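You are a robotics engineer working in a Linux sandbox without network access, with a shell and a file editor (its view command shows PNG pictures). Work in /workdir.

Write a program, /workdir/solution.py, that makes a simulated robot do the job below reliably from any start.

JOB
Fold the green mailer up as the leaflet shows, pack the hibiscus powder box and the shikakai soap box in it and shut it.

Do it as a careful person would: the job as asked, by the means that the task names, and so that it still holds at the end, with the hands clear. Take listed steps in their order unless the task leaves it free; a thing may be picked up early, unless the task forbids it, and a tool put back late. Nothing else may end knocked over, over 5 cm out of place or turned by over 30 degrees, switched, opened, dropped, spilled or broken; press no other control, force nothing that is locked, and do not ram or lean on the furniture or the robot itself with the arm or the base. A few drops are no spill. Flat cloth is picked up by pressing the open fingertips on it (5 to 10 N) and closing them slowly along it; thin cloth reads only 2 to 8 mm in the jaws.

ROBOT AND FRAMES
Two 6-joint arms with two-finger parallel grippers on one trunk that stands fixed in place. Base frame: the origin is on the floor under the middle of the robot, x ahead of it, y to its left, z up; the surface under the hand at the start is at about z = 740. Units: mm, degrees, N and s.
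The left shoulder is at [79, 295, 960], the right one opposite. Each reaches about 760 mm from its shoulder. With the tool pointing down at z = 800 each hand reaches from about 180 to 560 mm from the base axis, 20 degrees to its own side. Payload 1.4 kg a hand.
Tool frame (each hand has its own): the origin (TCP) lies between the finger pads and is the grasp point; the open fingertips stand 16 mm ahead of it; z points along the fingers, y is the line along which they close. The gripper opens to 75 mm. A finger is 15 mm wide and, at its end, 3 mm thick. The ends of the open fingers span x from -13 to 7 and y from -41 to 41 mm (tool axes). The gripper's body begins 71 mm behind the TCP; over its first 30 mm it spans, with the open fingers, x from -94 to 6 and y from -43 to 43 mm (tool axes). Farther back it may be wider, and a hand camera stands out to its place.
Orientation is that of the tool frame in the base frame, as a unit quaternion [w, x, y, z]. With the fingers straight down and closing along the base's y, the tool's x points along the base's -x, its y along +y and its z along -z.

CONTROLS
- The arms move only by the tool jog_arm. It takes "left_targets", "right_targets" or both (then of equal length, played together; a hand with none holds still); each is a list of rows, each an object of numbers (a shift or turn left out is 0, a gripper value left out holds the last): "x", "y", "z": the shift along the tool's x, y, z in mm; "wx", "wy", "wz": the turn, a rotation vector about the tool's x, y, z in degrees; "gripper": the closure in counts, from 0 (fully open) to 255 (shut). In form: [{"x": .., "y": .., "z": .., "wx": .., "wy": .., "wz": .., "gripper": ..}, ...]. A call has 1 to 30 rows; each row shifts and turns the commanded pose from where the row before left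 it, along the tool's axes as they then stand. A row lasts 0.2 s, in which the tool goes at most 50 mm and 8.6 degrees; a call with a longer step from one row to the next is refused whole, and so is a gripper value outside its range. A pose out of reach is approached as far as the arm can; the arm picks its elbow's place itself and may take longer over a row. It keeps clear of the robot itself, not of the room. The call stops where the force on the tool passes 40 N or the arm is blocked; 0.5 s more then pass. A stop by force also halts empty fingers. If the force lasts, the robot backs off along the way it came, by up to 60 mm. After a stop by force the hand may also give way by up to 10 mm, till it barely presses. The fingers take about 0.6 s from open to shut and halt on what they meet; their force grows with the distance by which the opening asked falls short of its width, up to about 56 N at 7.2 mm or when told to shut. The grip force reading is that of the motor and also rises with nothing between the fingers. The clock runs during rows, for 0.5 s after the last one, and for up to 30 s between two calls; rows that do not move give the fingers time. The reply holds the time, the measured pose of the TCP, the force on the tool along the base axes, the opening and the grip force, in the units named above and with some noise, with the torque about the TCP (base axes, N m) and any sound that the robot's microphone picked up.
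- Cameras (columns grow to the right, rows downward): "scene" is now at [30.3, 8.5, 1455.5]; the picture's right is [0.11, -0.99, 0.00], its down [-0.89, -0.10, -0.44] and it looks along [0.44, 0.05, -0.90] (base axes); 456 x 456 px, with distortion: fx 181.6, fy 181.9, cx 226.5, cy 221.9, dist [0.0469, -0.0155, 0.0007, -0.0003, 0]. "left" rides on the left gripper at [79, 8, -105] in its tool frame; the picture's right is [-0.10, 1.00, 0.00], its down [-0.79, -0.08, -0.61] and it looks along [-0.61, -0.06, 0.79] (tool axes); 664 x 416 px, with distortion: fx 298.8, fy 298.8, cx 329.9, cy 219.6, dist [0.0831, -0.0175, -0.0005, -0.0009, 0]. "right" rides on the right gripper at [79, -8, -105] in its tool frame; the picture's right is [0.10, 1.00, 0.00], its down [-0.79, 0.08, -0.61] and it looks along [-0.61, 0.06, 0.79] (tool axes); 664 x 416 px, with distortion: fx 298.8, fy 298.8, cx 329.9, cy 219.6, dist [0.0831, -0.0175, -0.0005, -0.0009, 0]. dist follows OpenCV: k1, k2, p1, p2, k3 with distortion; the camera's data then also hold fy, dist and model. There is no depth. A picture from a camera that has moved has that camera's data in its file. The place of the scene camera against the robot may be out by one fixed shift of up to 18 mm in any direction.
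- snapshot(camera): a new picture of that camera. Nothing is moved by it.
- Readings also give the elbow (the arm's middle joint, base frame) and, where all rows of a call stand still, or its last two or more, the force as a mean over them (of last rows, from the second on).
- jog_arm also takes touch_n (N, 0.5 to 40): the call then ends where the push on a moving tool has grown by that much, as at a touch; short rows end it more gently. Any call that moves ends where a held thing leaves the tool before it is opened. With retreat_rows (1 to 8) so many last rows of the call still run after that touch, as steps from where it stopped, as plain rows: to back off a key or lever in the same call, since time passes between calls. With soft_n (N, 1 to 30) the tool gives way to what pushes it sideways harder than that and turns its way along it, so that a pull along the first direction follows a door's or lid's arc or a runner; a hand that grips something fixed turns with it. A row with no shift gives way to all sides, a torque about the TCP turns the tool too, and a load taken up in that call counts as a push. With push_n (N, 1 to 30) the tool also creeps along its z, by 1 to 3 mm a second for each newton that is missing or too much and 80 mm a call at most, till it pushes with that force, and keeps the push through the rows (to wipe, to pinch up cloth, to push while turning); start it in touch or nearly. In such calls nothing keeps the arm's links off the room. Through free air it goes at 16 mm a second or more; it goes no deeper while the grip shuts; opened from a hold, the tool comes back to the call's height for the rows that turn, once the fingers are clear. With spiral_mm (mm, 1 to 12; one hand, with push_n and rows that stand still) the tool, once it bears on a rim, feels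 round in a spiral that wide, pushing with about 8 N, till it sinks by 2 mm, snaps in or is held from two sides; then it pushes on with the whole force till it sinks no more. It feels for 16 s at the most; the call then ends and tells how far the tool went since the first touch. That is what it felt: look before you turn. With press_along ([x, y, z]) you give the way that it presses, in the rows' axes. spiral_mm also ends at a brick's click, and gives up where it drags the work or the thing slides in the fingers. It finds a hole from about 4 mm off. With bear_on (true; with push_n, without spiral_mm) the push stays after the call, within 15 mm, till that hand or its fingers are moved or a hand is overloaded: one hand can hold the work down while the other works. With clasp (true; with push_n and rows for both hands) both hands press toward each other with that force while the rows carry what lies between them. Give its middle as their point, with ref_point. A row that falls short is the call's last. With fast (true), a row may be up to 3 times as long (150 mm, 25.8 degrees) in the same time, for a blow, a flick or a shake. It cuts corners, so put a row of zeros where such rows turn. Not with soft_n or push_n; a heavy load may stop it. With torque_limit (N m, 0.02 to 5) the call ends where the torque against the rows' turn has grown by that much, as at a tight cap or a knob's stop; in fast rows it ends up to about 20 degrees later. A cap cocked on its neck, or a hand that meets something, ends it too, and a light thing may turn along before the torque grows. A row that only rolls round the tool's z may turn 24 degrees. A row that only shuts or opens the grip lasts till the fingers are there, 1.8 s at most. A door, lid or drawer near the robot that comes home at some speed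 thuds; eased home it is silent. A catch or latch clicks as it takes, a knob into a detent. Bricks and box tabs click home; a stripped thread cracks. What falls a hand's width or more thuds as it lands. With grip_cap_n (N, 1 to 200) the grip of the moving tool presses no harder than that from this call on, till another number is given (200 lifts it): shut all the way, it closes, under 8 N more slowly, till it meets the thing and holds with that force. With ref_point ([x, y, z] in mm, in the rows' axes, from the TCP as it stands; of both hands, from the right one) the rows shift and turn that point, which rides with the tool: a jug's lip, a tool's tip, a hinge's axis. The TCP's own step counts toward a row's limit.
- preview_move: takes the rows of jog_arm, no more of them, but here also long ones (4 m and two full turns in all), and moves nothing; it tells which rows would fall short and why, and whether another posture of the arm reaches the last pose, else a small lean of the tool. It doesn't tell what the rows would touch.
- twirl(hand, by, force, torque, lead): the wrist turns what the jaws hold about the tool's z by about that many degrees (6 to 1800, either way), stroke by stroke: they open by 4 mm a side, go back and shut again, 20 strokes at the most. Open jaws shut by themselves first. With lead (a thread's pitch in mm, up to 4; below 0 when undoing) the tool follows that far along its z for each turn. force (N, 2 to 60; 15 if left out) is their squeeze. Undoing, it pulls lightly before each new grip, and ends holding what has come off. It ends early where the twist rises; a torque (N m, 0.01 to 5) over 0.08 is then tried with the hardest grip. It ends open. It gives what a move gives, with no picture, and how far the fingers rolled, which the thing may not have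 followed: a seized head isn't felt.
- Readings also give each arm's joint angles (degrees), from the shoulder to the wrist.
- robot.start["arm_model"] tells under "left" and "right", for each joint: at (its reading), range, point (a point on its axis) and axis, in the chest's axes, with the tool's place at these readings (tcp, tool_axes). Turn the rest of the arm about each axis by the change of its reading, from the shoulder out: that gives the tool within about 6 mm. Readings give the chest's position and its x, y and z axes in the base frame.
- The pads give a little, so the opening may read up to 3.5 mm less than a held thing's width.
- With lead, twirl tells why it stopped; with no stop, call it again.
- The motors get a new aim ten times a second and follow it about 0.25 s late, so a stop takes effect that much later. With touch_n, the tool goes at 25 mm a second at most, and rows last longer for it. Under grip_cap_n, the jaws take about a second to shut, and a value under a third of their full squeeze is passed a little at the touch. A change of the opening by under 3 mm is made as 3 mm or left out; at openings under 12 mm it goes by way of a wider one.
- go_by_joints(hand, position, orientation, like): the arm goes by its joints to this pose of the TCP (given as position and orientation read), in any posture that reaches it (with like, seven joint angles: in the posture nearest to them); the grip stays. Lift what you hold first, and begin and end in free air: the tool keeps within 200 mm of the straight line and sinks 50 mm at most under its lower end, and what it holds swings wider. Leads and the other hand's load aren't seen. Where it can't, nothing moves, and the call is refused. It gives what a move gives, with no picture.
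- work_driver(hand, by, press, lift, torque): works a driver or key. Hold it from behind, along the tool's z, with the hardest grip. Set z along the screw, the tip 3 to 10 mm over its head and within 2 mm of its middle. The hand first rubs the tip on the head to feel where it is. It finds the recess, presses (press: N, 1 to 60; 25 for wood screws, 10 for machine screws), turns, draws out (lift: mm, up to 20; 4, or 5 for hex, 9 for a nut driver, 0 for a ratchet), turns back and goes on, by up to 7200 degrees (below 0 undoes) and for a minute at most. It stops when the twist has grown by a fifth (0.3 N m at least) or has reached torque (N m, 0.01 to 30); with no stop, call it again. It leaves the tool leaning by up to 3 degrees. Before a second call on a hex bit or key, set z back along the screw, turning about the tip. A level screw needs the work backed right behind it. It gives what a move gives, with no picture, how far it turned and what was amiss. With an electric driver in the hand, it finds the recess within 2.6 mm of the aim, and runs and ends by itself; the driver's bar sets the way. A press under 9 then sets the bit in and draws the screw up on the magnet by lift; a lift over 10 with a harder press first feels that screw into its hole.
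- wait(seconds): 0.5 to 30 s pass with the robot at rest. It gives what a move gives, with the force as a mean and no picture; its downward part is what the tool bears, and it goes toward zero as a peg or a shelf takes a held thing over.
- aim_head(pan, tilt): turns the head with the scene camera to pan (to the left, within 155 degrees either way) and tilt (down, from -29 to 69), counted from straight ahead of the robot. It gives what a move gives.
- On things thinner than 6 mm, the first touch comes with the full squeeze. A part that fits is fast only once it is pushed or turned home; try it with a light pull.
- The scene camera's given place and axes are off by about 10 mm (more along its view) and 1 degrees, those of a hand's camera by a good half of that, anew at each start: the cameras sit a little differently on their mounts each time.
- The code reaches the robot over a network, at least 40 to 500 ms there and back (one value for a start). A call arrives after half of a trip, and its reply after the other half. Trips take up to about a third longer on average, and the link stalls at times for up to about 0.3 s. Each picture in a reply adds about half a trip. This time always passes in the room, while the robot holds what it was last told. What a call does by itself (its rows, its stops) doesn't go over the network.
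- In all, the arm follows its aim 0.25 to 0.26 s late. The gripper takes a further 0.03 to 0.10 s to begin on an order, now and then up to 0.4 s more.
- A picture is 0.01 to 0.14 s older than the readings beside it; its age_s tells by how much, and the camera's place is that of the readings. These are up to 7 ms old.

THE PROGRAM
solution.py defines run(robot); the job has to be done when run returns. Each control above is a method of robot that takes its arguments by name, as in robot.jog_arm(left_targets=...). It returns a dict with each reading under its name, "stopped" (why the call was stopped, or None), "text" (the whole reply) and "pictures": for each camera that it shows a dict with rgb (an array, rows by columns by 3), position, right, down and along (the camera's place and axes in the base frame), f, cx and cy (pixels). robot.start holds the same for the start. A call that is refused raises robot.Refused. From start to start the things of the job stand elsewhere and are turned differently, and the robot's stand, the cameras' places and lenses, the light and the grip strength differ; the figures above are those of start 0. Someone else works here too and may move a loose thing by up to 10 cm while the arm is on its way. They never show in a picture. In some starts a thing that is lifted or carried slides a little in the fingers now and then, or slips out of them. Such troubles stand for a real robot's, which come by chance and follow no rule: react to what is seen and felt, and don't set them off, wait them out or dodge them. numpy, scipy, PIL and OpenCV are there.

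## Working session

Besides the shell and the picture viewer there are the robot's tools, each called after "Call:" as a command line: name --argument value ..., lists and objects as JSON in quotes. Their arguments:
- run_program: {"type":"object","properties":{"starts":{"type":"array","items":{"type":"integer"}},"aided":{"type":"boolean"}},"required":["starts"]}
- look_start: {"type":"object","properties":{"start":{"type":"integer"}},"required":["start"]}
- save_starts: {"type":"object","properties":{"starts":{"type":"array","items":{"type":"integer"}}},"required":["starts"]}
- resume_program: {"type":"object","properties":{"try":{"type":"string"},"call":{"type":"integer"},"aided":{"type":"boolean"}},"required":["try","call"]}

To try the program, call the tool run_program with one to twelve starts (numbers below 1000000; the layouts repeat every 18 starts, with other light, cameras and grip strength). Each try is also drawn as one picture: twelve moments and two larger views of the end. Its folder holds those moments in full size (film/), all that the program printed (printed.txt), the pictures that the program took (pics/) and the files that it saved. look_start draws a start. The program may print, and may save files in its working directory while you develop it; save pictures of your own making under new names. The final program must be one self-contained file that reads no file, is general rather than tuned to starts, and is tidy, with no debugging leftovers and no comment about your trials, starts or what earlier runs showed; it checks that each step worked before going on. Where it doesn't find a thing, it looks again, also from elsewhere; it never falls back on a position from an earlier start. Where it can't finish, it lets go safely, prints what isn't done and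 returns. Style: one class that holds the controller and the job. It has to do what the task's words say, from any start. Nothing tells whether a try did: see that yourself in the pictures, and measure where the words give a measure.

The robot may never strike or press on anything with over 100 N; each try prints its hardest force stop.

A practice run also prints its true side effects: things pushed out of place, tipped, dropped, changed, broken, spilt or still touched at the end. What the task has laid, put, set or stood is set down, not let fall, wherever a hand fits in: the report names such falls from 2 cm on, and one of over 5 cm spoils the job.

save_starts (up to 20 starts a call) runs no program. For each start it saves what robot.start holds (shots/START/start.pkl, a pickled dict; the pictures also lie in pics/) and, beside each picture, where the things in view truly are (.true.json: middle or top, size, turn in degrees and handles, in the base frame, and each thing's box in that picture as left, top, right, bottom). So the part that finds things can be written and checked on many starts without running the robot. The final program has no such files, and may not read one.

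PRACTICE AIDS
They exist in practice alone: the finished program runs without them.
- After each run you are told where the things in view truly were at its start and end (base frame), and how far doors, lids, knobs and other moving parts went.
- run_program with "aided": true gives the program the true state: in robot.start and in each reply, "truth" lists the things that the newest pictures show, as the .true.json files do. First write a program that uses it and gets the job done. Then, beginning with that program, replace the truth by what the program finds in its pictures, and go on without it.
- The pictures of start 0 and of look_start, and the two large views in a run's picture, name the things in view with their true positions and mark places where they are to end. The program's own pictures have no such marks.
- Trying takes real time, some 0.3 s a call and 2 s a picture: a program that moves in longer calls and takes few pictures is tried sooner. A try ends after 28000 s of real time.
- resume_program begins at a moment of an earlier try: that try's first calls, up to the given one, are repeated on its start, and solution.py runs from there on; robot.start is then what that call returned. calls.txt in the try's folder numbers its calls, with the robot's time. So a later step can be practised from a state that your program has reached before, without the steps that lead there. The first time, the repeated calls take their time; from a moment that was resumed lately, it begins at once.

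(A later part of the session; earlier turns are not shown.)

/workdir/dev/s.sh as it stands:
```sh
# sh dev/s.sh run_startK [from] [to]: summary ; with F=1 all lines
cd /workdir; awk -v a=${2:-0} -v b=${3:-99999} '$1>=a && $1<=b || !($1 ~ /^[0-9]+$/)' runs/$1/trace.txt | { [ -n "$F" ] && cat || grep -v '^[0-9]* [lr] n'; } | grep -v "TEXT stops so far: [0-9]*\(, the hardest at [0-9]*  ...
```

Call:
run_program --starts '[22,23,24,25]' --aided true

```text
start 22: the program ran to its end; ended at 2875 s after 1338 calls; force stops 1, the hardest at 40 N; side effects: none; picture: runs/087_start22/film.png
truly, at the start (base frame, mm): green mailer middle [387.0, -168.0, 741.0], turned 95.0 degrees; hibiscus powder box middle [606.0, 119.0, 749.0], turned 63.0 degrees; green mailer inside top [383.0, -168.0, 743.0], turned 95.0 degrees; shikakai soap box middle [569.0, -11.0, 749.0], turned 15.0 degrees; green mailer left back ear middle [310.0, -289.0, 741.0], turned to 0.0 degrees (shut 90.0, open 0.0); green mailer left outer wall middle [397.0, -292.0, 741.0], turned to -0.0 degrees (shut 90.0, open 0.0); green mailer left wall top middle [400.0, -327.0, 741.0], turned to 0.0 degrees (shut 90.0, open 0.0); green mailer back wall middle [299.0, -175.0, 741.0], turned to -0.0 degrees (shut 90.0, open 0.0); green mailer left inner wall middle [403.0, -361.0, 741.0], turned to 0.0 degrees (shut 90.0, open 0.0); green mailer left lid wing middle [222.0, -287.0, 741.0], turned to 0.0 degrees (shut 90.0, open 0.0); green mailer left front ear middle [483.0, -275.0, 741.0], turned to -0.0 degrees (shut 90.0, open 0.0); green mailer lid middle [213.0, -182.0, 741.0], turned to -0.0 degrees (shut 90.0, open 0.0); green mailer front wall middle [475.0, -161.0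, 741.0], turned to 0.0 degrees (shut 90.0, open 0.0); green mailer right back ear middle [292.0, -60.0, 741.0], turned to 0.0 degrees (shut 90.0, open 0.0); green mailer right outer wall middle [377.0, -43.0, 741.0], turned to -0.0 degrees (shut 90.0, open 0.0); green mailer right lid wing middle [205.0, -77.0, 741.0], turned to 0.0 degrees (shut 90.0, open 0.0)
truly, at the end (base frame, mm): green mailer left wall top middle [479.0, 119.0, 805.0], turned to 85.4 degrees (shut 90.0, open 0.0); green mailer right wall top middle [415.0, -50.0, 805.0], turned to 80.4 degrees (shut 90.0, open 0.0); green mailer front wall middle [394.0, 54.0, 773.0], turned to 89.5 degrees (shut 90.0, open 0.0); green mailer tuck flap middle [397.0, 53.0, 773.0], turned to 88.5 degrees (shut 90.0, open 0.0); green mailer left lid wing middle [476.0, 110.0, 779.0], turned to 93.2 degrees (shut 90.0, open 0.0); green mailer left outer wall middle [480.0, 122.0, 773.0], turned to 89.6 degrees (shut 90.0, open 0.0); green mailer left inner wall middle [477.0, 116.0, 774.0], turned to 93.9 degrees (shut 90.0, open 0.0); green mailer right outer wall middle [414.0, -53.0, 773.0], turned to 89.6 degrees (shut 90.0, open 0.0); green mailer right inner wall middle [417.0, -46.0, 775.0], turned to 98.9 degrees (shut 90.0, open 0.0); green mailer right lid wing middle [420.0, -42.0, 779.0], turned to 92.6 degrees (shut 90.0, open 0.0); green mailer lid middle [448.0, 34.0, 803.0], turned to 91.1 degrees (shut 90.0, open 0.0); uniform shorts middle [193.0, -619.0, 767.0], its own corners (two of the hem, then the upper outer ends) [[220.0, -641.0, 746.0], [230.0, -648.0, 753.0], [161.0, -671.0, 745.0], [114.0, -564.0, 747.0]], the middle of its top edge [79.0, -647.0, 749.0], 34% lying open; folded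 uniform shorts middle [-28.0, -492.0, 763.0], turned -135.0 degrees; washing tray middle [182.0, -628.0, 762.0], turned -135.0 degrees; folded uniform shorts middle [-43.0, -489.0, 747.0], turned -136.0 degrees; green mailer back wall middle [499.0, 15.0, 773.0], turned to 90.9 degrees (shut 90.0, open 0.0)
truly, parts that move: green mailer left back ear turns from 90 (shut) to 0 (open) degrees: 0 at the start, -14.6 to 147.4 on the way, 89.5 at the end; green mailer left outer wall turns from 90 (shut) to 0 (open) degrees: -0 at the start, -0.1 to 90.4 on the way, 89.6 at the end; green mailer left wall top turns from 90 (shut) to 0 (open) degrees: 0 at the start, -2.3 to 97.8 on the way, 85.4 at the end; green mailer back wall turns from 90 (shut) to 0 (open) degrees: -0 at the start, -0.1 to 92.4 on the way, 90.9 at the end; green mailer left inner wall turns from 90 (shut) to 0 (open) degrees: 0 at the start, -0.1 to 105.3 on the way, 93.9 at the end; green mailer left lid wing turns from 90 (shut) to 0 (open) degrees: 0 at the start, -1.8 to 156.5 on the way, 93.2 at the end; green mailer left front ear turns from 90 (shut) to 0 (open) degrees: -0 at the start, -21.7 to 162 on the way, 89.5 at the end; green mailer lid turns from 90 (shut) to 0 (open) degrees: -0 at the start, -3 to 91.5 on the way, 91.1 at the end

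start 23: the program ran to its end; ended at 1450 s after 614 calls; force stops 1, the hardest at 40 N; side effects: none; picture: runs/087_start23/film.png
truly, at the start (base frame, mm): green mailer middle [382.0, -173.0, 741.0], turned 140.0 degrees; hibiscus powder box middle [564.0, 13.0, 749.0], turned 111.0 degrees; green mailer inside top [379.0, -177.0, 743.0], turned 140.0 degrees; shikakai soap box middle [405.0, 106.0, 749.0], turned -162.0 degrees; green mailer left back ear middle [415.0, -314.0, 741.0], turned to 0.0 degrees (shut 90.0, open 0.0); green mailer back wall middle [325.0, -241.0, 741.0], turned to -0.0 degrees (shut 90.0, open 0.0); green mailer left lid wing middle [351.0, -375.0, 741.0], turned to 0.0 degrees (shut 90.0, open 0.0); green mailer lid middle [270.0, -307.0, 741.0], turned to -0.0 degrees (shut 90.0, open 0.0); green mailer left outer wall middle [478.0, -254.0, 741.0], turned to -0.0 degrees (shut 90.0, open 0.0); green mailer left wall top middle [505.0, -276.0, 741.0], turned to 0.0 degrees (shut 90.0, open 0.0); green mailer right inner wall middle [233.0, -49.0, 741.0], turned to 0.0 degrees (shut 90.0, open 0.0); green mailer left inner wall middle [531.0, -298.0, 741.0], turned to 0.0 degrees (shut 90.0, open 0.0); green mailer right front ear middle [349.0, -33.0, 741.0], turned to -0.0 degrees (shut 90.0, open 0.0); green mailer right wall top middle [259.0, -71.0, 741.0], turned to 0.0 degrees (shut 90.0, open 0.0); green mailer tuck flap middle [217.0, -371.0, 741.0], turned to -0.0 degrees (shut 90.0, open 0.0); green mailer right back ear middle [238.0, -166.0, 741.0], turned to 0.0 degrees (shut 90.0, open 0.0)
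truly, at the end (base frame, mm): green mailer middle [379.0, -160.0, 741.0], turned -104.0 degrees; hibiscus powder box middle [207.0, -520.0, 749.0], turned -160.0 degrees; green mailer inside top [382.0, -161.0, 743.0], turned -104.0 degrees; shikakai soap box middle [326.0, -456.0, 749.0], turned 140.0 degrees; green mailer right lid wing middle [446.0, -285.0, 853.0], turned to 0.3 degrees (shut 90.0, open 0.0); green mailer right front ear middle [325.0, -237.0, 773.0], turned to 93.8 degrees (shut 90.0, open 0.0); green mailer right back ear middle [398.0, -257.0, 778.0], turned to 90.5 degrees (shut 90.0, open 0.0); green mailer tuck flap middle [498.0, -190.0, 931.0], turned to 0.2 degrees (shut 90.0, open 0.0); green mailer right wall top middle [339.0, -315.0, 742.0], turned to 0.1 degrees (shut 90.0, open 0.0); green mailer right inner wall middle [331.0, -348.0, 742.0], turned to 0.2 degrees (shut 90.0, open 0.0); green mailer right outer wall middle [348.0, -281.0, 742.0], turned to 0.3 degrees (shut 90.0, open 0.0); green mailer front wall middle [322.0, -146.0, 773.0], turned to 87.1 degrees (shut 90.0, open 0.0); green mailer lid middle [471.0, -183.0, 853.0], turned to -0.3 degrees (shut 90.0, open 0.0); green mailer back wall middle [443.0, -176.0, 771.0], turned to 70.7 degrees (shut 90.0, open 0.0); green mailer left front ear middle [368.0, -67.0, 773.0], turned to 95.3 degrees (shut 90.0, open 0.0); green mailer left lid wing middle [496.0, -81.0, 853.0], turned to 2.9 degrees (shut 90.0, open 0.0)
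truly, parts that move: green mailer left back ear turns from 90 (shut) to 0 (open) degrees: 0 at the start, -12.4 to 148.1 on the way, 88.5 at the end; green mailer back wall turns from 90 (shut) to 0 (open) degrees: -0 at the start, -0.1 to 83.1 on the way, 70.7 at the end; green mailer left lid wing turns from 90 (shut) to 0 (open) degrees: 0 at the start, 0 to 30.2 on the way, 2.9 at the end; green mailer lid turns from 90 (shut) to 0 (open) degrees: -0 at the start, -0.3 to 13.3 on the way, -0.3 at the end; green mailer left outer wall turns from 90 (shut) to 0 (open) degrees: -0 at the start, -0 to 0.4 on the way, 0.1 at the end; green mailer left wall top turns from 90 (shut) to 0 (open) degrees: 0 at the start, -0.4 to 0 on the way, -0.3 at the end; green mailer right inner wall turns from 90 (shut) to 0 (open) degrees: 0 at the start, 0 to 0.5 on the way, 0.2 at the end; green mailer left inner wall turns from 90 (shut) to 0 (open) degrees: 0 at the start, 0 to 0.5 on the way, 0.2 at the end
Not finished (there is no room to work): the right side is not locked; the left side is not locked; the hibiscus powder box is not packed; the shikakai soap box is not packed; the right wing is not in; the left wing is not in; the lid is not shut

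start 24: the program ran to its end; ended at 2133 s after 894 calls; force stops 0; side effects: none; picture: runs/087_start24/film.png
truly, at the start (base frame, mm): green mailer middle [432.0, -152.0, 741.0], turned 119.0 degrees; hibiscus powder box middle [472.0, 302.0, 749.0], turned 44.0 degrees; green mailer inside top [429.0, -154.0, 743.0], turned 119.0 degrees; shikakai soap box middle [348.0, 223.0, 749.0], turned -91.0 degrees; green mailer right inner wall middle [338.0, 18.0, 741.0], turned to 0.0 degrees (shut 90.0, open 0.0); green mailer right back ear middle [301.0, -94.0, 741.0], turned to 0.0 degrees (shut 90.0, open 0.0); green mailer right lid wing middle [229.0, -145.0, 741.0], turned to 0.0 degrees (shut 90.0, open 0.0); green mailer right wall top middle [355.0, -12.0, 741.0], turned to 0.0 degrees (shut 90.0, open 0.0); green mailer right outer wall middle [372.0, -43.0, 741.0], turned to -0.0 degrees (shut 90.0, open 0.0); green mailer back wall middle [355.0, -195.0, 741.0], turned to -0.0 degrees (shut 90.0, open 0.0); green mailer lid middle [280.0, -237.0, 741.0], turned to -0.0 degrees (shut 90.0, open 0.0); green mailer right front ear middle [453.0, -10.0, 741.0], turned to -0.0 degrees (shut 90.0, open 0.0); green mailer tuck flap middle [207.0, -277.0, 741.0], turned to -0.0 degrees (shut 90.0, open 0.0); green mailer front wall middle [509.0, -110.0, 741.0], turned to 0.0 degrees (shut 90.0, open 0.0); green mailer left lid wing middle [331.0, -329.0, 741.0], turned to 0.0 degrees (shut 90.0, open 0.0); green mailer left back ear middle [412.0, -295.0, 741.0], turned to 0.0 degrees (shut 90.0, open 0.0)
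truly, at the end (base frame, mm): green mailer left wall top middle [428.0, 85.0, 805.0], turned to 80.2 degrees (shut 90.0, open 0.0); green mailer right wall top middle [465.0, -92.0, 805.0], turned to 79.8 degrees (shut 90.0, open 0.0); green mailer left outer wall middle [428.0, 88.0, 773.0], turned to 89.6 degrees (shut 90.0, open 0.0); green mailer left inner wall middle [429.0, 81.0, 775.0], turned to 99.0 degrees (shut 90.0, open 0.0); green mailer left lid wing middle [431.0, 76.0, 780.0], turned to 93.0 degrees (shut 90.0, open 0.0); green mailer right outer wall middle [465.0, -95.0, 773.0], turned to 89.6 degrees (shut 90.0, open 0.0); green mailer right lid wing middle [463.0, -83.0, 780.0], turned to 92.5 degrees (shut 90.0, open 0.0); green mailer right inner wall middle [464.0, -88.0, 775.0], turned to 99.5 degrees (shut 90.0, open 0.0); green mailer front wall middle [391.0, -15.0, 773.0], turned to 89.5 degrees (shut 90.0, open 0.0); green mailer tuck flap middle [394.0, -14.0, 774.0], turned to 89.3 degrees (shut 90.0, open 0.0); green mailer lid middle [447.0, -3.0, 803.0], turned to 90.3 degrees (shut 90.0, open 0.0); folded uniform shorts middle [378.0, -617.0, 763.0], turned -90.0 degrees; folded uniform shorts middle [366.0, -627.0, 747.0], turned -91.0 degrees; green mailer back wall middle [501.0, 8.0, 773.0], turned to 90.9 degrees (shut 90.0, open 0.0)
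truly, parts that move: green mailer right inner wall turns from 90 (shut) to 0 (open) degrees: 0 at the start, 0 to 105.3 on the way, 99.5 at the end; green mailer right back ear turns from 90 (shut) to 0 (open) degrees: 0 at the start, -12.8 to 148.7 on the way, 89.5 at the end; green mailer right lid wing turns from 90 (shut) to 0 (open) degrees: 0 at the start, 0 to 154.9 on the way, 92.5 at the end; green mailer right wall top turns from 90 (shut) to 0 (open) degrees: 0 at the start, -2.4 to 90.2 on the way, 79.8 at the end; green mailer right outer wall turns from 90 (shut) to 0 (open) degrees: -0 at the start, -0.1 to 90.6 on the way, 89.6 at the end; green mailer back wall turns from 90 (shut) to 0 (open) degrees: -0 at the start, -0.1 to 92.4 on the way, 90.9 at the end; green mailer lid turns from 90 (shut) to 0 (open) degrees: -0 at the start, -2.5 to 91.5 on the way, 90.3 at the end; green mailer right front ear turns from 90 (shut) to 0 (open) degrees: -0 at the start, -22.9 to 162.6 on the way, 89.5 at the end

start 25: the program ran to its end; ended at 1985 s after 828 calls; force stops 0; side effects: none; picture: runs/087_start25/film.png
truly, at the start (base frame, mm): green mailer middle [287.0, -96.0, 741.0], turned -145.0 degrees; hibiscus powder box middle [584.0, -135.0, 749.0], turned 93.0 degrees; green mailer inside top [289.0, -99.0, 743.0], turned -145.0 degrees; shikakai soap box middle [493.0, 98.0, 749.0], turned -2.0 degrees; green mailer left front ear middle [331.0, 41.0, 741.0], turned to -0.0 degrees (shut 90.0, open 0.0); green mailer back wall middle [337.0, -168.0, 741.0], turned to -0.0 degrees (shut 90.0, open 0.0); green mailer lid middle [387.0, -239.0, 741.0], turned to -0.0 degrees (shut 90.0, open 0.0); green mailer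 right back ear middle [243.0, -233.0, 741.0], turned to 0.0 degrees (shut 90.0, open 0.0); green mailer right lid wing middle [301.0, -299.0, 741.0], turned to 0.0 degrees (shut 90.0, open 0.0); green mailer left outer wall middle [389.0, -24.0, 741.0], turned to -0.0 degrees (shut 90.0, open 0.0); green mailer front wall middle [236.0, -24.0, 741.0], turned to 0.0 degrees (shut 90.0, open 0.0); green mailer left wall top middle [417.0, -4.0, 741.0], turned to 0.0 degrees (shut 90.0, open 0.0); green mailer tuck flap middle [435.0, -306.0, 741.0], turned to -0.0 degrees (shut 90.0, open 0.0); green mailer left inner wall middle [445.0, 16.0, 741.0], turned to 0.0 degrees (shut 90.0, open 0.0); green mailer left lid wing middle [473.0, -178.0, 741.0], turned to 0.0 degrees (shut 90.0, open 0.0); green mailer right outer wall middle [184.0, -168.0, 741.0], turned to -0.0 degrees (shut 90.0, open 0.0)
truly, at the end (base frame, mm): green mailer middle [475.0, -57.0, 741.0], turned -75.0 degrees; hibiscus powder box middle [671.0, -119.0, 749.0], turned 20.0 degrees; green mailer inside top [479.0, -56.0, 743.0], turned -75.0 degrees; shikakai soap box middle [272.0, -473.0, 749.0], turned -80.0 degrees; green mailer right front ear middle [468.0, -152.0, 772.0], turned to 89.5 degrees (shut 90.0, open 0.0); green mailer right wall top middle [499.0, -144.0, 805.0], turned to 80.9 degrees (shut 90.0, open 0.0); green mailer front wall middle [420.0, -72.0, 773.0], turned to 89.0 degrees (shut 90.0, open 0.0); green mailer right outer wall middle [500.0, -147.0, 773.0], turned to 89.6 degrees (shut 90.0, open 0.0); green mailer right inner wall middle [498.0, -140.0, 775.0], turned to 98.4 degrees (shut 90.0, open 0.0); green mailer right lid wing middle [560.0, -143.0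, 860.0], turned to 0.6 degrees (shut 90.0, open 0.0); green mailer left lid wing middle [505.0, 60.0, 860.0], turned to 0.7 degrees (shut 90.0, open 0.0); green mailer tuck flap middle [536.0, -41.0, 942.0], turned to -0.4 degrees (shut 90.0, open 0.0); green mailer left wall top middle [452.0, 30.0, 805.0], turned to 79.8 degrees (shut 90.0, open 0.0); green mailer right back ear middle [529.0, -136.0, 772.0], turned to 89.5 degrees (shut 90.0, open 0.0); green mailer left outer wall middle [451.0, 33.0, 773.0], turned to 89.6 degrees (shut 90.0, open 0.0); green mailer lid middle [533.0, -41.0, 859.0], turned to -1.4 degrees (shut 90.0, open 0.0)
truly, parts that move: green mailer left front ear turns from 90 (shut) to 0 (open) degrees: -0 at the start, -21 to 158.1 on the way, 89.5 at the end; green mailer back wall turns from 90 (shut) to 0 (open) degrees: -0 at the start, -0.2 to 92.4 on the way, 89.2 at the end; green mailer lid turns from 90 (shut) to 0 (open) degrees: -0 at the start, -2 to 11.7 on the way, -1.4 at the end; green mailer right back ear turns from 90 (shut) to 0 (open) degrees: 0 at the start, -12.1 to 142.3 on the way, 89.5 at the end; green mailer right lid wing turns from 90 (shut) to 0 (open) degrees: 0 at the start, 0 to 5.8 on the way, 0.6 at the end; green mailer left outer wall turns from 90 (shut) to 0 (open) degrees: -0 at the start, -0.1 to 90.4 on the way, 89.6 at the end; green mailer front wall turns from 90 (shut) to 0 (open) degrees: 0 at the start, 0 to 145.6 on the way, 89 at the end; green mailer left wall top turns from 90 (shut) to 0 (open) degrees: 0 at the start, -2.7 to 99.1 on the way, 79.8 at the end
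Not finished (the hibiscus powder box cannot be reached): the hibiscus powder box is not packed; the shikakai soap box is not packed; the right wing is not in; the left wing is not in; the lid is not shut
```

```bash
cd /workdir; cat > dev/q.sh <<'EOF'
cd /workdir; for d in runs/$1_start*; do r=$(basename $d); echo "== $r"; sh dev/s.sh $r | grep -E "SETBACK|TEXT|SAVE the|CRASH|Trace|END|> put|draw_box" | grep -v "TEXT stopped" | sed -e 's/SAVE the //; s/ is not.*//; s/ are not.*//; s/; the commanded.*//; s/ powder box//; s/ soap box//; s/(the readings.*//' | cut -c1-110 | tr '\n' ';'; echo; done
EOF
sh dev/q.sh 087; sh dev/s.sh 087_start25 530 700 | cut -c1-130
```

```text
== 087_start22
40 front wall;110 back wall;115 > draw_box hibiscus;137 > put left hibiscus 620,200,-40;147 > draw_box shikakai;158 > draw_box shikakai;171 > draw_box shikakai;184 > draw_box shikakai;201 > draw_box shikakai;214 > draw_box shikakai;225 > draw_box shikakai;247 > put right shikakai 640,-160,20;328 right ears;379 left ears;432 right side;466 > draw_box hibiscus;547 left side;597 SETBACK stopped in row 8 (left hand): the force on the tool passed its limit at 40 N ;679 hibiscus;698 > put left hibiscus 260,-80,-100;737 shikakai;745 > draw_box shikakai;788 > draw_box shikakai;803 > draw_box shikakai;850 > draw_box shikakai;881 > draw_box shikakai;896 > draw_box shikakai;939 > draw_box shikakai;979 > draw_box shikakai;1011 > draw_box shikakai;1044 > put right shikakai 280,-220,100;1084 right wing;1148 left wing;1195 lid;1236 TEXT right hand out of reach, approached as far as the arm can: row 9 (row 9: the arm would meet the othe;1236 SETBACK a move fell short;1338 END real1923;
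== 087_start23
40 front wall;54 > put left hibiscus 640,0,-20;72 > put right shikakai 620,-140,0;96 SETBACK stopped in row 16 (right hand): the force on the tool passed its limit at 40 N ;97 TEXT left hand out of reach, approached as far as the arm can: row 10 (row 10: joint 4 at its end (1 is at ;97 SETBACK a move fell short;98 TEXT left hand out of reach, approached as far as the arm can: row 8 (row 8: joint 4 at its end (1 is at th;98 SETBACK a move fell short;99 TEXT left hand out of reach, approached as far as the arm can: row 8 (row 8: joint 4 at its end (1 is at th;99 SETBACK a move fell short;142 > put left hibiscus 640,-20,-20;176 TEXT the left forearm leant on something, up to 13 N;187 TEXT the left forearm leant on something, up to 46 N;227 > put left hibiscus 340,-280,-80;243 > put right hibiscus 200,-500,-140;308 back wall;322 > put right hibiscus 200,-520,-160;340 > put right shikakai 320,-460,-40;408 TEXT the left forearm leant on something, up to 10 N;409 TEXT the left forearm leant on something, up to 18 N;427 TEXT the left forearm leant on something, up to 8 N;428 TEXT the left forearm leant on something, up to 10 N;429 TEXT the left forearm leant on something, up to 8 N;432 right ears;483 left ears;538 right side;539 SETBACK there is no room to work;548 SETBACK there is no room to work;557 SETBACK there is no room to work;566 SETBACK there is no room to work;575 SETBACK there is no room to work;584 SETBACK there is no room to work;593 SETBACK there is no room to work;602 SETBACK there is no room to work;614 END real861;
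== 087_start24
40 front wall;113 > put left shikakai 300,300,60;182 back wall;194 > put left shikakai 600,300,40;211 SETBACK the shikakai;231 > put left shikakai 640,340,-20;235 TEXT the left forearm leant on something, up to 4 N;323 right ears;375 left ears;388 > put left hibiscus 520,340,0;445 right side;517 left side;599 hibiscus;615 > put left hibiscus 320,200,60;648 shikakai;694 right wing;752 left wing;796 lid;894 END real1510;
== 087_start25
51 front wall;55 > draw_box hibiscus;78 > put right hibiscus 640,-140,20;97 > put right shikakai 280,-480,-80;186 back wall;201 > put right hibiscus 680,-120,20;279 right ears;329 left ears;381 right side;472 left side;556 hibiscus;592 > draw_box hibiscus;605 > draw_box hibiscus;709 > draw_box hibiscus;751 > draw_box hibiscus;776 > draw_box hibiscus;789 > draw_box hibiscus;818 > draw_box hibiscus;828 END real1261;
530 LOOK 0.88 10s 484,-60,-75 mv5.3,-9.2,0.2 f=89 b=87 oR=91 tR=82 iR=98 beR=90 feR=90 oL=39 iL=10 beL=86 feL=94
530 > roll_side
535 > seat_side
556 LOOK 0.83 6s 488,-58,-75 mv4.4,-11.9,0.0 f=89 b=88 [R] oL=90 tL=82/80 iL=98 beL=90 feL=90
556 SAVE the hibiscus powder box is not packed t1462 real984
557 PREP hibiscus powde 488,-58,-75 1 right leeway 12 1s
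557 SAVE prepared t1462 real985
572 BOX hibi 681,-123,19 true 671,-119,749,20,0
573 > park hibiscus powder box
591 BOX hibi 680,-120,20 true 671,-119,749,20,0
592 > draw_box hibiscus powder box
592 > recover
599 LOOK 0.86 5s 486,-60,-75 mv-5.4,-10.4,-0.0 f=89 b=88 [R] oL=89 tL=82/80 iL=98 beL=90 feL=90
600 PREP hibiscus powde 486,-60,-75 1 right leeway 12 1s
600 SAVE prepared t1546 real1029
602 BOX hibi 680,-122,21 true 671,-119,749,20,0
602 > park hibiscus powder box
604 BOX hibi 681,-121,21 true 671,-119,749,20,0
605 > draw_box hibiscus powder box
605 > recover
611 LOOK 0.86 4s 486,-58,-75 mv-4.1,-10.8,0.1 f=89 b=88 oR=88 tR=82 iR=98 beR=90 feR=90 oL=89 tL=82/80 iL=98 beL=90 feL=90
612 PREP hibiscus powde 486,-58,-75 1 right leeway 12 1s
612 SAVE prepared t1567 real1042
631 BOX hibi 679,-121,20 true 671,-119,749,20,0
631 > park hibiscus powder box
649 > recover
656 LOOK 0.87 4s 486,-58,-75 mv-4.0,-10.3,0.0 f=89 b=88 oR=91 tR=82 iR=98 beR=90 feR=90 oL=90 tL=82/80 iL=98 beL=90 feL=90
674 BOX hibi 681,-122,20 true 671,-119,749,20,0
674 PREP hibiscus powde 486,-58,-75 1 right leeway 12 17s
674 SAVE prepared t1681 real1096
689 BOX hibi 682,-123,17 true 671,-119,749,20,0
690 > park hibiscus powder box
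```

```bash
cd /workdir; sh dev/s.sh 087_start22 110 260 | grep -v "SAVE prep" | cut -c1-110;  sh dev/s.sh 087_start22 432 480 | grep -v "SAVE prep" | cut -c1-110; sh dev/s.sh 087_start22 679 1084 | grep -v "SAVE prep\|LOOK\|recover\|> park" | cut -c1-90
```

```text
110 LOOK 0.70 4s 342,-22,138 mv-2.3,1.6,0.2 f=87 feR=-9 feL=-11
110 SAVE the back wall is not up t248 real156
111 COURSE 342,-22,138 -> 300,-60,255 cost 343 togo 503
111 > park hibiscus powder box
113 BOX hibi 612,118,62 true 606,119,749,63,0
115 > draw_box hibiscus powder box
125 COURSE 342,-22,138 -> 300,-60,255 cost 343 togo 508
125 > park hibiscus powder box
127 BOX hibi 543,136,62 true 539,142,749,63,0
128 > pick left hibiscus powder box 543,136,62
137 > put left hibiscus powder box 620,200,-40
143 COURSE 342,-22,138 -> 300,-60,255 cost 343 togo 503
143 > park shikakai soap box
145 BOX shik 575,-9,15 true 569,-11,749,15,0
147 > draw_box shikakai soap box
155 COURSE 342,-22,138 -> 300,-60,255 cost 343 togo 503
155 > park shikakai soap box
157 BOX shik 515,30,15 true 513,34,749,15,0
158 > draw_box shikakai soap box
168 COURSE 342,-22,138 -> 300,-60,255 cost 343 togo 501
168 > park shikakai soap box
170 BOX shik 463,70,15 true 461,73,749,15,0
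171 > draw_box shikakai soap box
181 COURSE 342,-22,138 -> 300,-60,255 cost 343 togo 496
181 > park shikakai soap box
183 BOX shik 487,105,16 true 484,109,749,16,0
184 > draw_box shikakai soap box
194 COURSE 342,-22,138 -> 300,-60,255 cost 343 togo 504
194 > park shikakai soap box
200 BOX shik 467,89,14 true 459,87,749,15,0
201 > draw_box shikakai soap box
211 COURSE 342,-22,138 -> 300,-60,255 cost 343 togo 496
211 > park shikakai soap box
213 BOX shik 494,107,15 true 492,110,749,16,0
214 > draw_box shikakai soap box
222 COURSE 342,-22,138 -> 300,-60,255 cost 343 togo 501
222 > park shikakai soap box
224 BOX shik 472,85,15 true 469,88,749,15,0
225 > draw_box shikakai soap box
235 COURSE 342,-22,138 -> 300,-60,255 cost 343 togo 496
235 > park shikakai soap box
237 BOX shik 505,103,15 true 502,108,749,16,0
238 > pick right shikakai soap box 505,103,15
247 > put right shikakai soap box 640,-160,20
252 COURSE 342,-22,138 -> 300,-60,255 cost 343 togo 500
252 > carry
432 LOOK 0.90 4s 402,-42,263 mv1.3,-4.2,-0.0 f=87 b=71 beR=87 feR=94 beL=88 feL=97
432 SAVE the right side is not locked t965 real601
433 COURSE 402,-42,263 -> 480,80,262 cost 297 togo 346
433 > carry
446 LOOK 0.93 6s 480,78,262 mv0.7,-4.1,0.6 f=87 b=71 beR=87 feR=94 beL=88 feL=97
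446 COURSE 480,78,262 -> 480,78,262 cost 372 togo 298
446 > park hibiscus powder box
465 BOX hibi 620,197,141 true 615,203,749,-40,0
466 > draw_box hibiscus powder box
466 > recover
472 LOOK 0.94 4s 481,79,262 mv1.3,-4.7,0.6 f=88 b=71 beR=87 feR=94 beL=89 feL=97
473 COURSE 481,79,262 -> 481,79,262 cost 393 togo 299
473 PREP right side is  481,79,262 1 right leeway 5 3s
474 > hold_front
679 SAVE the hibiscus powder box is not packed t1505 real1038
680 PREP hibiscus powde 425,-140,270 1 right leeway 14 1s
683 BOX hibi 619,200,140 true 615,203,749,-40,0
686 BOX hibi 620,198,-41 true 615,203,749,-40,0
688 > pick left hibiscus powder box 620,198,-41
698 > put left hibiscus powder box 260,-80,-100
710 BOX hibi 261,-77,81 true 259,-76,749,-99,0
710 > pick right hibiscus powder box 261,-77,81
737 SAVE the shikakai soap box is not packed t1610 real1092
738 PREP shikakai soap  430,-141,271 1 left leeway 14 1s
741 BOX shik 639,-164,20 true 635,-159,749,20,0
744 BOX shik 640,-159,21 true 635,-159,749,20,0
745 > draw_box shikakai soap box
752 PREP shikakai soap  429,-139,270 1 left leeway 14 1s
772 BOX shik 640,-162,20 true 635,-159,749,20,0
787 BOX shik 638,-161,19 true 635,-159,749,20,0
788 > draw_box shikakai soap box
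795 PREP shikakai soap  430,-140,271 1 left leeway 14 1s
798 BOX shik 639,-161,20 true 635,-159,749,20,0
801 BOX shik 640,-164,19 true 635,-159,749,20,0
803 > draw_box shikakai soap box
810 PREP shikakai soap  431,-140,271 1 left leeway 14 1s
830 BOX shik 644,-159,20 true 635,-159,749,20,0
849 BOX shik 641,-160,20 true 635,-159,749,20,0
850 > draw_box shikakai soap box
857 PREP shikakai soap  430,-141,270 1 left leeway 14 1s
860 BOX shik 640,-162,19 true 635,-159,749,20,0
880 BOX shik 639,-160,21 true 635,-159,749,20,0
881 > draw_box shikakai soap box
888 PREP shikakai soap  430,-140,270 1 left leeway 14 1s
891 BOX shik 641,-166,20 true 635,-159,749,20,0
894 BOX shik 641,-161,20 true 635,-159,749,20,0
896 > draw_box shikakai soap box
903 PREP shikakai soap  429,-138,270 1 left leeway 14 1s
923 BOX shik 640,-160,21 true 635,-159,749,20,0
938 BOX shik 636,-165,199 true 635,-159,749,20,0
939 > draw_box shikakai soap box
963 BOX shik 623,-190,20 true 620,-187,749,20,0
978 BOX shik 621,-195,18 true 620,-187,749,20,0
979 > draw_box shikakai soap box
1007 BOX shik 627,-229,20 true 618,-227,749,19,0
1010 BOX shik 625,-225,19 true 618,-227,749,19,0
1011 > draw_box shikakai soap box
1029 PREP shikakai soap  427,-140,270 1 left leeway 14 1s
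1032 BOX shik 604,-261,18 true 601,-260,749,18,0
1035 BOX shik 605,-265,18 true 601,-260,749,18,0
1037 > pick right shikakai soap box 605,-265,18
1044 > put right shikakai soap box 280,-220,100
1056 BOX shik 284,-226,99 true 282,-224,749,100,0
1057 > pick left shikakai soap box 284,-226,279
1084 SAVE the right wing is not in t2241 real1447
```

View /workdir/runs/087_start22/film.png

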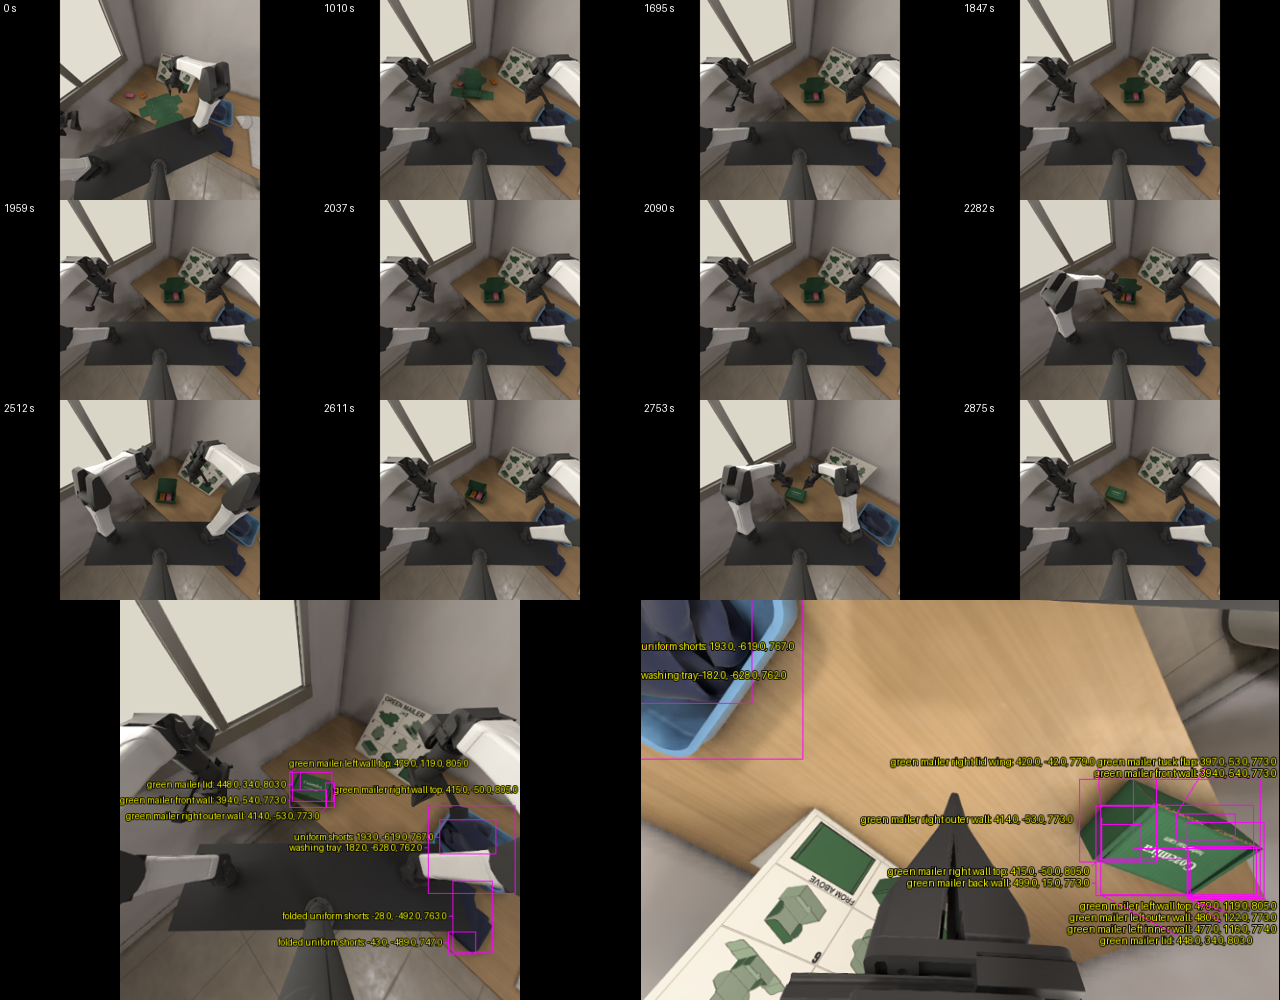

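```bash
cd /workdir; W=260 sh dev/s.sh 087_start23 40 245 | grep -v "SAVE prep\|> park\|SETBACK a move" | cut -c1-230 | sed 's/the commanded pose.*//'; F=1 sh dev/s.sh 087_start23 86 101 | grep -v TEXT | cut -c1-120
```

```text
40 CAL 377,-174,140 mv-2.8,-4.1,-0.2 -0.2,0.0,1.0,0.9,-1.4,-0.1,0.0,0.0,0.5,5.3,2.5,1.5,0.6,-1.0,-1.8,-0.4,9.9,-0.6,-0.6,-0.2 -0.0,0.3,0.4,-0.5,0.1,1.5,-0.0,0.0,0.6,-4.4,-2.2,2.1,-0.0,-0.2,-2.4,10.2,6.3,-0.0,-0.4,-0.3
40 SAVE the front wall is not up t83 real51
41 COURSE 377,-174,140 -> 340,-60,8 cost 0 togo 180
43 BOX hibi 562,14,111 true 564,13,749,111,0
44 > pick left hibiscus powder box 562,14,291
54 > put left hibiscus powder box 640,0,-20
60 COURSE 377,-174,140 -> 340,-60,8 cost 0 togo 174
62 BOX shik 402,106,18 true 405,106,749,-162,0
63 > pick right shikakai soap box 402,106,18
72 > put right shikakai soap box 620,-140,0
78 COURSE 377,-174,140 -> 360,-20,15 cost 4 togo 156
78 > drag
88 GLANCE 361,-19,125 mv-4.4,-3.3,-0.2
88 COURSE 361,-19,125 -> 360,-20,15 cost 4 togo 107
88 > drag
96 TEXT stopped in row 16 (right hand): the force on the tool passed its limit at 40 N (the readings are from after the stop); 
96 SETBACK stopped in row 16 (right hand): the force on the tool passed its limit at 40 N (the readings are from after the stop); 
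96 > recover
97 TEXT left hand out of reach, approached as far as the arm can: row 10 (row 10: joint 4 at its end (1 is at the shoulder); short by 7.0 mm and 0.0 degrees)
98 TEXT left hand out of reach, approached as far as the arm can: row 8 (row 8: joint 4 at its end (1 is at the shoulder); short by 10.0 mm and 0.0 degrees)
99 TEXT left hand out of reach, approached as far as the arm can: row 8 (row 8: joint 4 at its end (1 is at the shoulder); short by 10.0 mm and 0.0 degrees)
108 LOOK 0.79 5s 330,-107,102 mv1.8,-3.4,0.0 
109 COURSE 330,-107,102 -> 340,-60,8 cost 0 togo 92
109 > drag
120 GLANCE 375,-156,82 mv1.3,-4.3,-0.5
120 COURSE 375,-156,82 -> 360,-20,15 cost 4 togo 76
120 > drag
129 GLANCE 351,-103,74 mv1.8,-4.4,0.2
129 COURSE 351,-103,74 -> 360,-20,15 cost 4 togo 65
129 > drag
131 BOX hibi 643,-1,160 true 644,0,749,160,0
132 > pick left hibiscus powder box 643,-1,340
142 > put left hibiscus powder box 640,-20,-20
148 COURSE 351,-103,74 -> 360,-20,15 cost 4 togo 65
148 > drag
157 GLANCE 389,-83,64 mv1.5,-4.8,0.0
157 COURSE 389,-83,64 -> 360,-20,15 cost 4 togo 55
157 > drag
168 GLANCE 328,-82,46 mv3.5,-4.7,0.3
168 COURSE 328,-82,46 -> 340,-60,8 cost 0 togo 38
168 > drag
176 TEXT the left forearm leant on something, up to 13 N
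177 GLANCE 370,-76,36 mv3.7,-3.9,-0.1
177 COURSE 370,-76,36 -> 360,-20,15 cost 4 togo 28
177 > drag
186 GLANCE 337,-57,26 mv3.9,-4.3,0.4
186 COURSE 337,-57,26 -> 340,-60,8 cost 0 togo 17
186 > drag
187 TEXT the left forearm leant on something, up to 46 N
197 GLANCE 348,-72,18 mv3.9,-3.1,-0.4
197 COURSE 348,-72,18 -> 340,-60,8 cost 0 togo 11
197 > drag
206 GLANCE 344,-66,17 mv4.7,-3.0,-0.3
206 COURSE 344,-66,17 -> 340,-60,8 cost 0 togo 9
206 > drag
216 GLANCE 352,-64,15 mv4.6,-3.5,0.0
216 COURSE 352,-64,15 -> 360,-60,8 cost 0 togo 7
216 > drag
218 BOX hibi 641,-16,-20 true 642,-19,749,160,0
219 > pick left hibiscus powder box 641,-16,-20
227 > put left hibiscus powder box 340,-280,-80
232 COURSE 352,-64,15 -> 360,-60,8 cost 0 togo 7
235 BOX hibi 345,-283,101 true 348,-279,749,101,0
236 > pick right hibiscus powder box 345,-283,101
243 > put right hibiscus powder box 200,-500,-140
86 r n3 g64,89,58 e-2,3,-3 F1,-0,-2 op0.0/42 mv106.8,-110.6,-15.2   
87 r n11 fly 251,-294,1007 e3 mv106.8,-110.6,-15.2   
88 GLANCE 361,-19,125 mv-4.4,-3.3,-0.2
88 COURSE 361,-19,125 -> 360,-20,15 cost 4 togo 107
88 > drag
89 r n10 g-194,-0,56 e-2,2,1 F1,3,1 op0.0/42 mv-4.4,-3.3,-0.2   
91 r n2 g-194,-0,10 e-2,-1,2 F1,4,2 op0.0/41 mv-4.4,-3.3,-0.2   
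92 r n1 g-194,-0,10 e1,0,-0 F-1,-1,1 op0.0/42 mv-4.4,-3.3,-0.2   
93 r n1 g-194,-0,10 e1,1,-0 F0,-1,1 op0.0/42 mv-4.4,-3.3,-0.2   
94 r n1 g-194,-0,10 e1,1,-0 F0,-1,0 op0.0/42 mv-4.4,-3.3,-0.2   
95 r n4 g-194,-0,1 e-0,-1,3 F-0,2,6 op0.0/42 mv-4.4,-3.3,-0.2   
96 SETBACK stopped in row 16 (right hand): the force on the tool passed its limit at 40 N (the readings are from after t
96 r n16 g-228,197,1 e-4,-23,3 F1,1,1 op0.0/0 mv-54.0,72.1,-23.2   stopped in row 16 (right hand): the force on the tool
96 > recover
97 SETBACK a move fell short
97 l n13 fly 251,294,1032 e0 mv-54.0,72.1,-23.2   
98 SETBACK a move fell short
98 l n13 fly 252,293,1032 e0 mv-54.0,72.1,-23.2   
99 SETBACK a move fell short
99 l n13 fly 252,293,1032 e0 mv-54.0,72.1,-23.2   
100 r n13 fly 350,-308,815 e5 mv-54.0,72.1,-23.2   
101 l n3 fly 250,294,1012 e2 mv-54.0,72.1,-23.2   
```

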